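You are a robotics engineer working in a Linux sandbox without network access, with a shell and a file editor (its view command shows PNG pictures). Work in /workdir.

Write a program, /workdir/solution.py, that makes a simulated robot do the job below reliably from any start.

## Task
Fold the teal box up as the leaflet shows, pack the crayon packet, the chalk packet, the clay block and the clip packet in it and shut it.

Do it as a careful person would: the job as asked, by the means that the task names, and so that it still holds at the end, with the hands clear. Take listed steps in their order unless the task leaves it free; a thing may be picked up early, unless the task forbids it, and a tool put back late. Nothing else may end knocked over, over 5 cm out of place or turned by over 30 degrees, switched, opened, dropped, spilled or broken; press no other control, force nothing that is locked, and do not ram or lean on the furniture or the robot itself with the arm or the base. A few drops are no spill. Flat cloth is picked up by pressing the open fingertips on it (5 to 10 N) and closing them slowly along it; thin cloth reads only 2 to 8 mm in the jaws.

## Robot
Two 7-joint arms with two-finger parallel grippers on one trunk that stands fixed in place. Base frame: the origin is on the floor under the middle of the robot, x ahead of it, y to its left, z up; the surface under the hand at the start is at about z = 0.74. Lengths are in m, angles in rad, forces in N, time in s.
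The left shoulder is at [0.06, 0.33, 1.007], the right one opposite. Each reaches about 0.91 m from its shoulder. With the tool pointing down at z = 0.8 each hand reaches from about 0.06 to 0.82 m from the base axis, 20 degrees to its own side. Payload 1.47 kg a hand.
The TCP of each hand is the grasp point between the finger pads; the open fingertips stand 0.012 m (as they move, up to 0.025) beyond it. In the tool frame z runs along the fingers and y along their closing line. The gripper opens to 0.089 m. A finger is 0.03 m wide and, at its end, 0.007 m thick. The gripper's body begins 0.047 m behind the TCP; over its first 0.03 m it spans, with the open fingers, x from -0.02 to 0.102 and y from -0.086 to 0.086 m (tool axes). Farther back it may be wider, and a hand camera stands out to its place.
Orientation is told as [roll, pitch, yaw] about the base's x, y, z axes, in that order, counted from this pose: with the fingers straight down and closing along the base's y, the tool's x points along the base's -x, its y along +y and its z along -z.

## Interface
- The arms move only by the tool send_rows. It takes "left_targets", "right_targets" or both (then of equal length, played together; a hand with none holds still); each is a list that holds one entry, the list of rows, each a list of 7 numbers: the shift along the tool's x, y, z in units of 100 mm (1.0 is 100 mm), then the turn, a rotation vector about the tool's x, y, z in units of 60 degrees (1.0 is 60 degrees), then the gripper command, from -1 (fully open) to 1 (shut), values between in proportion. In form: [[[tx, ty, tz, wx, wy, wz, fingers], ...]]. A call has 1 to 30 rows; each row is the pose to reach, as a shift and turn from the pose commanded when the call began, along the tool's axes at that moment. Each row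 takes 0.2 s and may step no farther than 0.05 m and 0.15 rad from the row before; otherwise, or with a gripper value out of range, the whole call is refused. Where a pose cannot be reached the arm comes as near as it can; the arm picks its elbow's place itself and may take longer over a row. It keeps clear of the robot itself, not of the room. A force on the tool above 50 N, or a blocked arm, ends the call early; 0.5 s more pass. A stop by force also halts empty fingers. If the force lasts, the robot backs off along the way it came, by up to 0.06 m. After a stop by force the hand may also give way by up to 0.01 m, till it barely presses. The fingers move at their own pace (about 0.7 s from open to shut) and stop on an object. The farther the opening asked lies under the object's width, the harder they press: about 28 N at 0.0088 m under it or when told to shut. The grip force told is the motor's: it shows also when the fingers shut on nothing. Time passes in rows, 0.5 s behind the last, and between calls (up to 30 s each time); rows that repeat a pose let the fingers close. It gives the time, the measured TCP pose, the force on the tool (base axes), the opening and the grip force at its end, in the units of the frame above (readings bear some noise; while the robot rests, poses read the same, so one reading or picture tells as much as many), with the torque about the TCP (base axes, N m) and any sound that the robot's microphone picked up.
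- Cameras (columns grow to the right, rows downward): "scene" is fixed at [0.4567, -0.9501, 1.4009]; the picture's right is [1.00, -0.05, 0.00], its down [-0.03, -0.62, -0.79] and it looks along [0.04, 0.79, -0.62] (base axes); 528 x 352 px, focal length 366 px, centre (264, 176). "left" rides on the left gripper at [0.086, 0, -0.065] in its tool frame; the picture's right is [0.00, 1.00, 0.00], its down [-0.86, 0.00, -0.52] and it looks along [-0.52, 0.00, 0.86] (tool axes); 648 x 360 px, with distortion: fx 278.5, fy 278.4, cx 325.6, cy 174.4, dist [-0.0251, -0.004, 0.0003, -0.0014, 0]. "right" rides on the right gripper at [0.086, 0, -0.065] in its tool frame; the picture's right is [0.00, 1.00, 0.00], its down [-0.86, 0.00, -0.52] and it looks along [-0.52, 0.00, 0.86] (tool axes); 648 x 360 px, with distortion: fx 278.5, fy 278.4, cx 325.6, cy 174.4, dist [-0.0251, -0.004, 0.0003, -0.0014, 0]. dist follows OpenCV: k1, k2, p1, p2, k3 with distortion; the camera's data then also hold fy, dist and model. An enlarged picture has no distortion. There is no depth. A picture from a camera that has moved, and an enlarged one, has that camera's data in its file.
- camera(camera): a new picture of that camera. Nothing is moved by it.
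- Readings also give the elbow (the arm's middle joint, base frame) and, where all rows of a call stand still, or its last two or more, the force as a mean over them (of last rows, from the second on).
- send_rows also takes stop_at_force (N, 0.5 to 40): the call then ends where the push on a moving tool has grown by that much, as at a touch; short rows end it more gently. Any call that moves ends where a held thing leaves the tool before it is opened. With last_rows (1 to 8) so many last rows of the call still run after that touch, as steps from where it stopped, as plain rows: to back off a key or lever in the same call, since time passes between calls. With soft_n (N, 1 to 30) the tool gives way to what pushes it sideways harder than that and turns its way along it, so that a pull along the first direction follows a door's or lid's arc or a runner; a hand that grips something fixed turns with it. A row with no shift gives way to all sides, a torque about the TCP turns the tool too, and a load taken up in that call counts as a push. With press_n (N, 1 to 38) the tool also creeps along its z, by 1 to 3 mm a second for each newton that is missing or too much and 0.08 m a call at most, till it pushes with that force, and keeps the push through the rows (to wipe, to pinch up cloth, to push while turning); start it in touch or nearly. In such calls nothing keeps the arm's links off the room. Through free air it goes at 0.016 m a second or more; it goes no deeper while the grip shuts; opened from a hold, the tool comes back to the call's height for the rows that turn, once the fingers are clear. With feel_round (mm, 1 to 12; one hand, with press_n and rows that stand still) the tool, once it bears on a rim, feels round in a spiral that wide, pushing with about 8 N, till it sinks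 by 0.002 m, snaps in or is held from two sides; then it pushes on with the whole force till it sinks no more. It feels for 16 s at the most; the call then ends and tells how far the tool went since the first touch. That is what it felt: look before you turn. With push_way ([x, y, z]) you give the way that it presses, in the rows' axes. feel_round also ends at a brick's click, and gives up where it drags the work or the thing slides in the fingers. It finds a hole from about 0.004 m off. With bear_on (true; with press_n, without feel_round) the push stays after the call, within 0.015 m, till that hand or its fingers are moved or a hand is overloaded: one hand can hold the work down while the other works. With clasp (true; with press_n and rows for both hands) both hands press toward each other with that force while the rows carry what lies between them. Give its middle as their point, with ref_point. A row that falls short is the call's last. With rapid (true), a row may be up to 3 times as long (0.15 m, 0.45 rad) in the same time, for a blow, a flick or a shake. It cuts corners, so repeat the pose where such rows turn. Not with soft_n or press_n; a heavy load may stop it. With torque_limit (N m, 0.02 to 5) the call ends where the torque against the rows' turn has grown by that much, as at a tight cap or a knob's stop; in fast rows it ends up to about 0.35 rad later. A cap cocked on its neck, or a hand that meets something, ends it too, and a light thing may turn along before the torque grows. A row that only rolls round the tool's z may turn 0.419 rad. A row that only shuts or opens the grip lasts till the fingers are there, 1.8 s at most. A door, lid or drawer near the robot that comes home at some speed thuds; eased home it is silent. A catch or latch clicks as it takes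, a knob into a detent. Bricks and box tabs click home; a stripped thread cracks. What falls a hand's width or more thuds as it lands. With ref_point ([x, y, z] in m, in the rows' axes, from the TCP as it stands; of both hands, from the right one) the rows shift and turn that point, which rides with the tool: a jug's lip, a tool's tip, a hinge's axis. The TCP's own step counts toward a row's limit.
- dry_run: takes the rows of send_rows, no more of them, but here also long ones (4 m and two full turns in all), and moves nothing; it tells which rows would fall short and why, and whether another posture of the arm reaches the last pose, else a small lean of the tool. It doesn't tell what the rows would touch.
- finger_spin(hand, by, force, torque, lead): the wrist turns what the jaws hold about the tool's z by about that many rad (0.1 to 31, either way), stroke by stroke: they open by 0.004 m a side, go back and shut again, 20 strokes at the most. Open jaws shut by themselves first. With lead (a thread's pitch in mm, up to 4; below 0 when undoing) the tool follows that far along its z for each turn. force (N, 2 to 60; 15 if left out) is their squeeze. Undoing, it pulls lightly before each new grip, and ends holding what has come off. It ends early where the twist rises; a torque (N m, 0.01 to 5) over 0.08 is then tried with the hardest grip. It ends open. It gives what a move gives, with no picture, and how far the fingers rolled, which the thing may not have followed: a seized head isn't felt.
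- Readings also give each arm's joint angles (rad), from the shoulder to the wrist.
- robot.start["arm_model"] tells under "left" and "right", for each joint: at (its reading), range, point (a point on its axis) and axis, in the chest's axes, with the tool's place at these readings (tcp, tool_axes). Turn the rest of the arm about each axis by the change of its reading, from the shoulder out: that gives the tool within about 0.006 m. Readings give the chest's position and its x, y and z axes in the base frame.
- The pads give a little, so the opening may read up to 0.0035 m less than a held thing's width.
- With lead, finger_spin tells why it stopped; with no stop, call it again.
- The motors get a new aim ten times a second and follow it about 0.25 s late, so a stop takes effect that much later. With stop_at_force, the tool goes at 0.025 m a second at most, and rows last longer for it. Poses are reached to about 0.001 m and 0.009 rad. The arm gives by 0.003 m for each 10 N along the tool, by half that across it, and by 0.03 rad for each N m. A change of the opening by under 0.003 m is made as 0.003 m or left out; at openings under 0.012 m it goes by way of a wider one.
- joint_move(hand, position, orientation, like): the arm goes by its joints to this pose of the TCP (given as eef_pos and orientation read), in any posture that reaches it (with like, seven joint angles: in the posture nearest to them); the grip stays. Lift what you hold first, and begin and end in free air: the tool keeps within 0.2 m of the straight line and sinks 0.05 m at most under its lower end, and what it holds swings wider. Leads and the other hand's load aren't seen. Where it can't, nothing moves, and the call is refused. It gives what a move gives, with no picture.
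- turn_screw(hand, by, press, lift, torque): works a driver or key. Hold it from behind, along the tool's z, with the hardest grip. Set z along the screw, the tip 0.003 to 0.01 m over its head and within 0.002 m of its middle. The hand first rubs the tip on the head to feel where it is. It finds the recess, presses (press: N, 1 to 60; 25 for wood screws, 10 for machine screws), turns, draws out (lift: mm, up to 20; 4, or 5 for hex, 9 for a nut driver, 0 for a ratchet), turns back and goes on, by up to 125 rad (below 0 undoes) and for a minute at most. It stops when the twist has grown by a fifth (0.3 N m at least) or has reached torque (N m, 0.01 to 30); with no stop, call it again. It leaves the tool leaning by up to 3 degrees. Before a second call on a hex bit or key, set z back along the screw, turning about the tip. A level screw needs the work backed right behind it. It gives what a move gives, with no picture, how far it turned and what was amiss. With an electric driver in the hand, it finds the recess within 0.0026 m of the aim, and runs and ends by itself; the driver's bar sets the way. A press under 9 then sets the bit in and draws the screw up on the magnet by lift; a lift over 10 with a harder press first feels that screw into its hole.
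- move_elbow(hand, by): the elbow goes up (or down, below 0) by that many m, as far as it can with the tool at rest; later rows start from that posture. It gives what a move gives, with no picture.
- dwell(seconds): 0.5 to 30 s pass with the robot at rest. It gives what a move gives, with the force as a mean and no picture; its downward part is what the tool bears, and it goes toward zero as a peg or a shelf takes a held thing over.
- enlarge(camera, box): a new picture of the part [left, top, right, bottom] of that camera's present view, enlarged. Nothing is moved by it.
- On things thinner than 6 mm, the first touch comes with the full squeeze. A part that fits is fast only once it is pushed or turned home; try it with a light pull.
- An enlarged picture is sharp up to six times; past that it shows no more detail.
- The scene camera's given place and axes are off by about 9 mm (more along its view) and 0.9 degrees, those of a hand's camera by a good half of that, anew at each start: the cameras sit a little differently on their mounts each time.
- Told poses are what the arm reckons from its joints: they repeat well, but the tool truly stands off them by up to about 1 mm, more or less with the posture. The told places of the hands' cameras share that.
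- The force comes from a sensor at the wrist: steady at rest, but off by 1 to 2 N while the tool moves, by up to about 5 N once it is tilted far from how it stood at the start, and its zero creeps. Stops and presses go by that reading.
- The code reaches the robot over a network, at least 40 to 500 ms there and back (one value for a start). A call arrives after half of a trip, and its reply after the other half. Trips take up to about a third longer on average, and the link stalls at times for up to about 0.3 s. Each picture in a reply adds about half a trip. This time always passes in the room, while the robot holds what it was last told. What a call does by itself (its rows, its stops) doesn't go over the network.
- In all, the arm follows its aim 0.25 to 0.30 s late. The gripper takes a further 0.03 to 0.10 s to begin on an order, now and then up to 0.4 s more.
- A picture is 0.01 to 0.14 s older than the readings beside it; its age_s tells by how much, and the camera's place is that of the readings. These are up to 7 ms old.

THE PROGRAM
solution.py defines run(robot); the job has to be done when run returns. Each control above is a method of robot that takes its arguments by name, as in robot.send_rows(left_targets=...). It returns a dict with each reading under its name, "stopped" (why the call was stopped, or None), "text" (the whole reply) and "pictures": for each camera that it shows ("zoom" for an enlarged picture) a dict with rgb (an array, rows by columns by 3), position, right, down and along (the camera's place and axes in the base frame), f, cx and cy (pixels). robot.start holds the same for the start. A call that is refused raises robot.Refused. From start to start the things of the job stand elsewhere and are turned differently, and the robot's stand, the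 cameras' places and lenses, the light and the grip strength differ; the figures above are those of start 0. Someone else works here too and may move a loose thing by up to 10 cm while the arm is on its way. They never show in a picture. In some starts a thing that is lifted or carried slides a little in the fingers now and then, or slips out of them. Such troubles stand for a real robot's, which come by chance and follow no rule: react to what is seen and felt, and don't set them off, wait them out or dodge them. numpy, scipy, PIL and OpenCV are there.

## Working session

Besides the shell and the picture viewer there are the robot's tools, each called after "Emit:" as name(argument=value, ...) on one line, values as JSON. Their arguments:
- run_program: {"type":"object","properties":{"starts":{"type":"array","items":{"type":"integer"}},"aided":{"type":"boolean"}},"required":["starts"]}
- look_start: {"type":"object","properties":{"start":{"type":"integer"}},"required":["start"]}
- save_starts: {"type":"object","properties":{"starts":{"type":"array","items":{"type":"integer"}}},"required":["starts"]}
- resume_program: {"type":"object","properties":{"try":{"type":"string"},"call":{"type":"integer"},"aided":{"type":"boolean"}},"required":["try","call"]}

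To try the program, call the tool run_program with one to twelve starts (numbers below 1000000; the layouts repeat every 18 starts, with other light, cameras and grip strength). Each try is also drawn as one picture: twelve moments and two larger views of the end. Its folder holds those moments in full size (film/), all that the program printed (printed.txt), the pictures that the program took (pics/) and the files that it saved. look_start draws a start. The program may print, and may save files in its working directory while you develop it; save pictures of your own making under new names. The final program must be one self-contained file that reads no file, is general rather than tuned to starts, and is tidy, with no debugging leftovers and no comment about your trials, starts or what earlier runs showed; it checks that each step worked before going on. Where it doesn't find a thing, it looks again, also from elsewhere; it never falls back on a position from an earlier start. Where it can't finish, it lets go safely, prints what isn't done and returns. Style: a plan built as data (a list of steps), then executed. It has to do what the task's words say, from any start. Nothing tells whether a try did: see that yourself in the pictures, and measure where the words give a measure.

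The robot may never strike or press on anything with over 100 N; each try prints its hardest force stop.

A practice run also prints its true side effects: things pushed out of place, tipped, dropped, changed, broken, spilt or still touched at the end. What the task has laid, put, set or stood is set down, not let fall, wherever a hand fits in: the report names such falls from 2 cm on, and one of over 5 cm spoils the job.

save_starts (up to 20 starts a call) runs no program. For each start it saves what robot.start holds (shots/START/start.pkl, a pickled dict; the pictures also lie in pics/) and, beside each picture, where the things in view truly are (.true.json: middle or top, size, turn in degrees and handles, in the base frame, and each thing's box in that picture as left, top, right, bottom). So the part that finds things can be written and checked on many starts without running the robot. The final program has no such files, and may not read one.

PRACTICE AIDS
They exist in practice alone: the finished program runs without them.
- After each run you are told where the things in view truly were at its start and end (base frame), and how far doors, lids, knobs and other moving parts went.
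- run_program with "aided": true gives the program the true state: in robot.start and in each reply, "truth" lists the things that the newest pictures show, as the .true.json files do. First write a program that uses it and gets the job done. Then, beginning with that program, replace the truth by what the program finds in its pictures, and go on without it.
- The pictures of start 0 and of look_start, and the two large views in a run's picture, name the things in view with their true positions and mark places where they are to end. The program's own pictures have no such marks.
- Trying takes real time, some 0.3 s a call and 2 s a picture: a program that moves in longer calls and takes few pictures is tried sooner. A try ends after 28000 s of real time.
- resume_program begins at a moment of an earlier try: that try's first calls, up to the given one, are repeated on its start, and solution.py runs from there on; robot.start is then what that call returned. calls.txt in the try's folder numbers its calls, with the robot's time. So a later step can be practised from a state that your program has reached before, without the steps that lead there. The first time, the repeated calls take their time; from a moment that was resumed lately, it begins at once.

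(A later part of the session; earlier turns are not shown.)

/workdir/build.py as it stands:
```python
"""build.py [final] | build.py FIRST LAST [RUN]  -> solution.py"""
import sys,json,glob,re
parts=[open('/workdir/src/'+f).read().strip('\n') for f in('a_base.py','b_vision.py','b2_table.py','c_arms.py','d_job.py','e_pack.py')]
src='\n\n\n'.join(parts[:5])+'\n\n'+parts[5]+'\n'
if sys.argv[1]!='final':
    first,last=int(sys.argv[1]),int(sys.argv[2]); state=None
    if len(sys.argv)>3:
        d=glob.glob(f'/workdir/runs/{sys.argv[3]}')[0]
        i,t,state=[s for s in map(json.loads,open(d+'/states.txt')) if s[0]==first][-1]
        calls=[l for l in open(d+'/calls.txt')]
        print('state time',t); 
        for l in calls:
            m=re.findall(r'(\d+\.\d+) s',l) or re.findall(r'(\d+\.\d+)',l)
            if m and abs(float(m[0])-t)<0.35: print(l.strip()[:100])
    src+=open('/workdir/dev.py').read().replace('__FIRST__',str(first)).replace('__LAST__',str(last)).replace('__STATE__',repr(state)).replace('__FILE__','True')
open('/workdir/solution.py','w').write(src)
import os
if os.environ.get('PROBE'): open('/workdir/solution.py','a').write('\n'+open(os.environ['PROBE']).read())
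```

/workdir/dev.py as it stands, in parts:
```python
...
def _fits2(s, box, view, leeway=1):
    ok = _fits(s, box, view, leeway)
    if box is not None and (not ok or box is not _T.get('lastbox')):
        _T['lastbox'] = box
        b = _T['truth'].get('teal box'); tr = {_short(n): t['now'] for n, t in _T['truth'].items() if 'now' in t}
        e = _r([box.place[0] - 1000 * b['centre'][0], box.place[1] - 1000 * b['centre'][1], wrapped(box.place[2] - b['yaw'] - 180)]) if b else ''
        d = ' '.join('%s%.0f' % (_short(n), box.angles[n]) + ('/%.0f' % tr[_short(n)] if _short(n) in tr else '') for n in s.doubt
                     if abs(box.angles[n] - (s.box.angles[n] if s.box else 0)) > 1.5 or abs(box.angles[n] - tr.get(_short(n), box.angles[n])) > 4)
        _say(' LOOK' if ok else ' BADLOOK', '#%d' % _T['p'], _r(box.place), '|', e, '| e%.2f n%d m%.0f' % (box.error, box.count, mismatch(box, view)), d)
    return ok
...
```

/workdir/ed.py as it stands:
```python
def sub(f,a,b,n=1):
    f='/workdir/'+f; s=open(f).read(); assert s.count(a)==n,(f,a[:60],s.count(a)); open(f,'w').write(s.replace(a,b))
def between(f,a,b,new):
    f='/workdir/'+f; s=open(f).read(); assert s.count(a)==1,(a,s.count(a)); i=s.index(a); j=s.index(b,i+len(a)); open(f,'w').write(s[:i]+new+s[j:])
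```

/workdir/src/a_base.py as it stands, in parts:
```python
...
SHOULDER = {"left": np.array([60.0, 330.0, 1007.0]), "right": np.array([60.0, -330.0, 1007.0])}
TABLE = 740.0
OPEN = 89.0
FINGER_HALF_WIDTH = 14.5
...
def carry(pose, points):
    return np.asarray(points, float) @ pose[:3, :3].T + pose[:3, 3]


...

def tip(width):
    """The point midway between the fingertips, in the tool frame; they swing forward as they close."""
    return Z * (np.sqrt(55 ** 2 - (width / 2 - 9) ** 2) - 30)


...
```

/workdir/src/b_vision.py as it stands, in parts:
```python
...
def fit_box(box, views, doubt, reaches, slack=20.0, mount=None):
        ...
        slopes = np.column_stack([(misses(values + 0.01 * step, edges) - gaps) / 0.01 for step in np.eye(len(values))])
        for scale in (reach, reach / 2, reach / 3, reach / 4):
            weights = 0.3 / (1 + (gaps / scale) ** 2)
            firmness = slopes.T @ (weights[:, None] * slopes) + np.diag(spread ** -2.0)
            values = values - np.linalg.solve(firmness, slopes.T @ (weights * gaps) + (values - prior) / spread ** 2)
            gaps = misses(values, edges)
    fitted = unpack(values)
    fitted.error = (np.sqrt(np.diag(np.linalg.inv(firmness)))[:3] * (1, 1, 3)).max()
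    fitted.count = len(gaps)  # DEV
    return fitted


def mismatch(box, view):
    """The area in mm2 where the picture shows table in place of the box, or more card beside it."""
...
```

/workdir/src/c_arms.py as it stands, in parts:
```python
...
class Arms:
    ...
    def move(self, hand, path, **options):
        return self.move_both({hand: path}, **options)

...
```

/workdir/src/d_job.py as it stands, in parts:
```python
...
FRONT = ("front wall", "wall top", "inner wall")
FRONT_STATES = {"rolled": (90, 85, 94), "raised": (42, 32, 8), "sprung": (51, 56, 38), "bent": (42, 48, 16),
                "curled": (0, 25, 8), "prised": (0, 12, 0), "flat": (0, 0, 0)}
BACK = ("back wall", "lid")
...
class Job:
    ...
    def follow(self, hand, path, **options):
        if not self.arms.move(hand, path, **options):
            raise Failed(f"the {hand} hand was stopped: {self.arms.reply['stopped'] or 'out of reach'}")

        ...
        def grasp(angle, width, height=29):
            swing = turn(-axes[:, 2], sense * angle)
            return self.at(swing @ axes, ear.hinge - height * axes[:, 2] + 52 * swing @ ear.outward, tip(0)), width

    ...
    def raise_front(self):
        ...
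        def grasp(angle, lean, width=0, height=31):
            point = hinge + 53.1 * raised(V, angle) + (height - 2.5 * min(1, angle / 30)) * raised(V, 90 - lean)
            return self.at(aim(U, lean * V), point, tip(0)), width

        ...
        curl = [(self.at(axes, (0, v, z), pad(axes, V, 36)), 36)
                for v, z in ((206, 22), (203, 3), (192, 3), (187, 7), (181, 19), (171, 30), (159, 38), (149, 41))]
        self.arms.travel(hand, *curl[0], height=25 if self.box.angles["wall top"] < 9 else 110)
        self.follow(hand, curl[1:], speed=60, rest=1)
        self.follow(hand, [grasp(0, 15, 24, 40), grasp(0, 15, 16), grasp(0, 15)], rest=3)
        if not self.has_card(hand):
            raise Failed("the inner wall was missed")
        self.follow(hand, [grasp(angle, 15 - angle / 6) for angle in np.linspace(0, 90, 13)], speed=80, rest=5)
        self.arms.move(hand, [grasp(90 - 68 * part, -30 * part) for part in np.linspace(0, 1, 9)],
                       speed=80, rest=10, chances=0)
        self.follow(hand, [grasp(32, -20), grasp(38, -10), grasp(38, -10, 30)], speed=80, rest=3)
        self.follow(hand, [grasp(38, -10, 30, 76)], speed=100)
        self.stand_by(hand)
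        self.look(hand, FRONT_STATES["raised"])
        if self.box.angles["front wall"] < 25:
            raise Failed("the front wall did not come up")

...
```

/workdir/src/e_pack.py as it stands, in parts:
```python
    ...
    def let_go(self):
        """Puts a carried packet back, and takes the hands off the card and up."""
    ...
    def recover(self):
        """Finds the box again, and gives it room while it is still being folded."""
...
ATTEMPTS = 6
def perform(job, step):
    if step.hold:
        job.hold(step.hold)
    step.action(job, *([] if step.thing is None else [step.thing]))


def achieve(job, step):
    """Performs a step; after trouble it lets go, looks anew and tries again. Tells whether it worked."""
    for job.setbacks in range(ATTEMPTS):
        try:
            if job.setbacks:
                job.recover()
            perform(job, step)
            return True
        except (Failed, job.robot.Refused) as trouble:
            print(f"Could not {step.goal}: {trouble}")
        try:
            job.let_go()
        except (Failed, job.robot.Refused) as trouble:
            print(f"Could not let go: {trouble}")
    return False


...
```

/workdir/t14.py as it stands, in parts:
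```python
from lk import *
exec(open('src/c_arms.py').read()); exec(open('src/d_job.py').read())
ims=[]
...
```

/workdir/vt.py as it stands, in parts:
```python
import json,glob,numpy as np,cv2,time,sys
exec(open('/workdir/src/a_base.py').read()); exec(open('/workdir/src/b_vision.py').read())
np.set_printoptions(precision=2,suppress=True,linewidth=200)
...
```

```bash
cd /workdir && grep -E "BADLOOK|raise_front" runs/073_start65/log.txt | cut -c1-170; grep -A3 BADLOOK runs/073_start65/log.txt | cut -c1-150 | head; cat > e1.py <<'E'
from ed import sub
sub('src/a_base.py','''TABLE = 740.0
''','''WRIST = 247.0
ARM_REACH = 688.0
TABLE = 740.0
''')
sub('src/a_base.py','''def tip(width):''','''def is_in_reach(hand, pose):
    return np.linalg.norm(carry(pose, -WRIST * Z) - SHOULDER[hand]) < ARM_REACH


def tip(width):''')
sub('src/d_job.py','''        self.arms.move(hand, [grasp(90 - 68 * part, -30 * part) for part in np.linspace(0, 1, 9)],
                       speed=80, rest=10, chances=0)
        self.follow(hand, [grasp(32, -20), grasp(38, -10), grasp(38, -10, 30)], speed=80, rest=3)
''','''        # Bending the inner wall inward while the front wall sinks back creases the wall's top.
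        inward = next((lean for lean in range(-30, -10, 2) if is_in_reach(hand, grasp(22, lean)[0])), -10)
        self.arms.move(hand, [grasp(90 - 68 * part, inward * part) for part in np.linspace(0, 1, 9)],
                       speed=80, rest=10, chances=0)
        self.follow(hand, [grasp(32, inward / 2 - 5), grasp(38, -10), grasp(38, -10, 30)], speed=80, rest=3)
''')
E
PYTHONPATH=. python3 e1.py; python3 build.py 8 10 073_start65
```

```text
 364    raise_front:1136 l 2.2 133.5 46.5 w36.1 F -0 3 1   fw13 wt43 iw14
 366    raise_front:1137 l 0.5 144.9 32.9 w3.2 F 1 -3 1   fw10 wt46 iw18
 370    raise_front:1140 l 0.2 88.5 82.2 w3.2 F -2 4 -4   fw83 wt9 iw-2
 373    raise_front:1141 l 0.8 111.4 67.6 w3.2 F 1 -5 -5  STOP fw53 wt39 iw16
 375    raise_front:1143 l -0.3 126.8 60.7 w29.9 F -0 1 1 off3  fw47 wt25 iw6
 376    raise_front:1144 l -1.0 117.8 104.8 w29.9 F -0 -0 0   fw42 wt22
 379  BADLOOK #30 450.2 -297.9 -5.9 | 1.2 -2.9 0.1 | e0.57 n135 m2203 fw40/42 wt32/22
 379  BADLOOK #30 450.2 -297.9 -5.9 | 1.2 -2.9 0.1 | e0.57 n135 m2144 fw40/42 wt32/22
 379  BADLOOK #30 450.2 -297.9 -5.9 | 1.2 -2.9 0.1 | e0.57 n135 m2203 fw40/42 wt32/22
 379  BADLOOK #30 450.2 -297.9 -5.9 | 1.2 -2.9 0.1 | e0.57 n135 m2144 fw40/42 wt32/22
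 379 FAILED 8 Failed('the box does not look as expected')
 382    let_go:1420 l 73.7 131.9 187.9 w88.8 F -1 -0 0   
 383    let_go:1421 l 73.7 131.9 187.9 w88.8 F -1 -0 0   
state time 331.9
151 331.9 s send_rows
152 332.0 s camera
```

```bash
cd /workdir && cat > e1.py <<'E'
from ed import sub
sub('src/d_job.py','''FRONT_STATES = {"rolled": (90, 85, 94), "raised": (42, 32, 8), "sprung": (51, 56, 38), "bent": (42, 48, 16),
                "curled": (0, 25, 8), "prised": (0, 12, 0), "flat": (0, 0, 0)}''','''FRONT_STATES = {"rolled": (90, 85, 94), "raised": (42, 32, 8), "straighter": (42, 20, 6), "sprung": (51, 56, 38),
                "bent": (42, 48, 16), "curled": (0, 25, 8), "prised": (0, 12, 0), "flat": (0, 0, 0)}''')
E
PYTHONPATH=. python3 e1.py; python3 build.py 8 10 073_start65
```

```text
state time 331.9
151 331.9 s send_rows
152 332.0 s camera
```

Emit:
resume_program(try="073_start65", call=151, aided=true)

```text
start 65: the program ran to its end; ended at 420 s after 45 calls; force stops 0; side effects: art box is still touched; picture: runs/074_start65/film.png
truly, at the start (base frame, m): teal box middle [0.49, -0.276, 0.741], turned 180.0 degrees; crayon packet middle [0.437, 0.079, 0.757], turned -88.0 degrees; teal box inside top [0.49, -0.277, 0.743], turned 180.0 degrees; chalk packet middle [0.441, -0.011, 0.759], turned -88.0 degrees; clay block middle [0.567, 0.084, 0.758], turned -88.0 degrees; clip packet middle [0.571, -0.006, 0.758], turned -88.0 degrees; teal box right side middle [0.362, -0.275, 0.741], turned to 0.0 degrees (shut 90.0, open 0.0); teal box right front ear middle [0.362, -0.162, 0.741], turned to -0.0 degrees (shut 90.0, open 0.0); teal box front wall middle [0.49, -0.162, 0.741], turned to -0.0 degrees (shut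 90.0, open 0.0); teal box wall top middle [0.49, -0.132, 0.741], turned to -0.0 degrees (shut 90.0, open 0.0); teal box right back ear middle [0.361, -0.387, 0.741], turned to 0.0 degrees (shut 90.0, open 0.0); teal box inner wall middle [0.491, -0.103, 0.741], turned to -0.0 degrees (shut 90.0, open 0.0); teal box back wall middle [0.489, -0.389, 0.741], turned to -0.0 degrees (shut 90.0, open 0.0); order board middle [0.504, 0.036, 0.744], turned -88.0 degrees; teal box left side middle [0.618, -0.276, 0.741], turned to 0.0 degrees (shut 90.0, open 0.0); teal box left front ear middle [0.618, -0.164, 0.741], turned to -0.0 degrees (shut 90.0, open 0.0)
truly, at the end (base frame, m): teal box middle [0.449, -0.295, 0.741], turned 174.0 degrees; crayon packet middle [0.437, 0.079, 0.757], turned -88.0 degrees; teal box inside top [0.449, -0.296, 0.743], turned 174.0 degrees; chalk packet middle [0.441, -0.011, 0.759], turned -88.0 degrees; clip packet middle [0.571, -0.006, 0.758], turned -88.0 degrees; teal box back wall middle [0.438, -0.407, 0.741], turned to 0.2 degrees (shut 90.0, open 0.0); teal box left back ear middle [0.513, -0.386, 0.768], turned to 87.5 degrees (shut 90.0, open 0.0); teal box right back ear middle [0.369, -0.372, 0.768], turned to 87.2 degrees (shut 90.0, open 0.0); teal box left side middle [0.551, -0.305, 0.768], turned to 88.9 degrees (shut 90.0, open 0.0); teal box right side middle [0.348, -0.284, 0.768], turned to 89.9 degrees (shut 90.0, open 0.0); teal box inner wall middle [0.457, -0.215, 0.769], turned to 94.6 degrees (shut 90.0, open 0.0); teal box wall top middle [0.457, -0.211, 0.795], turned to 84.6 degrees (shut 90.0, open 0.0); teal box front wall middle [0.458, -0.208, 0.768], turned to 89.5 degrees (shut 90.0, open 0.0);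 teal box left front ear middle [0.53, -0.219, 0.769], turned to 89.6 degrees (shut 90.0, open 0.0); teal box right front ear middle [0.386, -0.204, 0.768], turned to 89.6 degrees (shut 90.0, open 0.0); teal box lid middle [0.427, -0.515, 0.742], turned to -0.2 degrees (shut 90.0, open 0.0)
truly, parts that move: teal box right side turns from 90 (shut) to 0 (open) degrees: 0 at the start, 0 to 150.5 on the way, 89.9 at the end; teal box right front ear turns from 90 (shut) to 0 (open) degrees: -0 at the start, -43.2 to 149.4 on the way, 89.6 at the end; teal box front wall turns from 90 (shut) to 0 (open) degrees: -0 at the start, -0.1 to 90.5 on the way, 89.5 at the end; teal box wall top turns from 90 (shut) to 0 (open) degrees: -0 at the start, -0.3 to 97.2 on the way, 84.6 at the end; teal box right back ear turns from 90 (shut) to 0 (open) degrees: 0 at the start, -43.2 to 150.2 on the way, 87.2 at the end; teal box inner wall turns from 90 (shut) to 0 (open) degrees: -0 at the start, -2.8 to 109.1 on the way, 94.6 at the end; teal box back wall turns from 90 (shut) to 0 (open) degrees: -0 at the start, -0.5 to 1.4 on the way, 0.2 at the end; teal box left side turns from 90 (shut) to 0 (open) degrees: 0 at the start, 0 to 145.5 on the way, 88.9 at the end
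The box is folded, packed and shut.
```

```bash
cd /workdir && grep -E "LOOK|raise_front|FAILED|>>" runs/074_start65/log.txt | cut -c1-150; awk '$2==8' runs/074_start65/joints.txt | cut -c1-140; python3 build.py 8 10 073_start61
```

```text
 333     >> held thing in row 4 (left hand): 
 340  LOOK #1 448.2 -293.6 -5.4 | 1.2 -1.6 -0.4 | e0.29 n203 m0 
 347  LOOK #2 448.3 -293.6 -5.4 | 1.3 -1.6 -0.4 | e0.29 n189 m0 
 363    raise_front:1142 l 1.5 133.2 46.4 w36.3 F -0 3 1   iw15 wt44 fw13
 366    raise_front:1143 l 0.2 145.0 32.9 w3.2 F 1 -2 1   iw17 wt46 fw10
 370    raise_front:1146 l -0.1 88.5 82.0 w3.2 F -2 3 -4   iw-3 wt9 fw84
 374    raise_front:1149 l -0.1 126.0 54.8 w3.2 F -1 -2 3 off6  iw18 wt51 fw34
 376    raise_front:1151 l 0.2 123.5 62.8 w29.9 F -0 1 0   iw7 wt27 fw47
 378    raise_front:1152 l -0.6 115.2 106.3 w29.9 F -0 -0 0   fw42
 380  LOOK #3 449.6 -297.3 -5.7 | 0.6 -2.3 0.3 | e0.58 n140 m283 wt32/26
 390     >> held thing in row 15 (left hand):
 394     >> held thing in row 1 (left hand): 
 406  LOOK #4 450.4 -296.5 -5.7 | 1.4 -2.5 0.3 | e0.82 n166 m0 rs89/90 wt85/80 iw94/99
 411     >> heard: click, click
 414     >> held thing in row 3 (left hand): 
 420  LOOK #5 449.8 -296.9 -5.6 | 0.8 -1.9 0.4 | e0.76 n166 m0 fw88/90
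 338 8 settle:699 l 8 47 52 76 -24 59 50 | tcp 535 -165 940 | elb 289 256 1183 | cam -5 
 340 8 settle:699 r 43 -2 -56 143 33 47 58 | tcp 442 -344 839 | elb 105 -348 1301 | cam -95 
 349 8 prise:1024 l 10 45 43 99 -35 46 62 | tcp 465 -107 778 | elb 287 256 1185 | cam -5 
 360 8 raise_front:1141 l 1 43 47 107 -30 36 56 | tcp 467 -100 791 | elb 285 286 1197 | cam -5 
 380 8 settle:699 l 11 46 48 75 -20 59 48 | tcp 536 -166 941 | elb 283 249 1187 | cam -5 
state time 309.9
144 309.9 s send_rows
145 309.9 s camera
```

```bash
cd /workdir && cat > e1.py <<'E'
from ed import sub
sub('src/b_vision.py','''    fitted.count = len(gaps)  # DEV
''','')
sub('dev.py',"'| e%.2f n%d m%.0f' % (box.error, box.count, mismatch(box, view))","'| e%.2f m%.0f' % (box.error, mismatch(box, view))")
sub('src/e_pack.py','''    for job.setbacks in range(ATTEMPTS):
        try:
            if job.setbacks:
                job.recover()
            perform(job, step)
            return True
        except (Failed, job.robot.Refused) as trouble:
            print(f"Could not {step.goal}: {trouble}")
        try:
            job.let_go()
        except (Failed, job.robot.Refused) as trouble:
''','''    troubles = (Failed, job.robot.Refused, ValueError, cv2.error)    # the last two: a picture made no sense
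    for job.setbacks in range(ATTEMPTS):
        try:
            if job.setbacks:
                job.recover()
            perform(job, step)
            return True
        except troubles as trouble:
            print(f"Could not {step.goal}: {trouble}")
        try:
            job.let_go()
        except troubles as trouble:
''')
E
PYTHONPATH=. python3 e1.py; python3 build.py final; python3 -m py_compile solution.py && wc solution.py && grep -n "DEV\|truth\|open(" solution.py; awk 'length>120' solution.py; rm -rf src_bak_075; cp -r src src_bak_075; cp solution.py final_075.py
```

```text
 1500  8665 75529 solution.py
```

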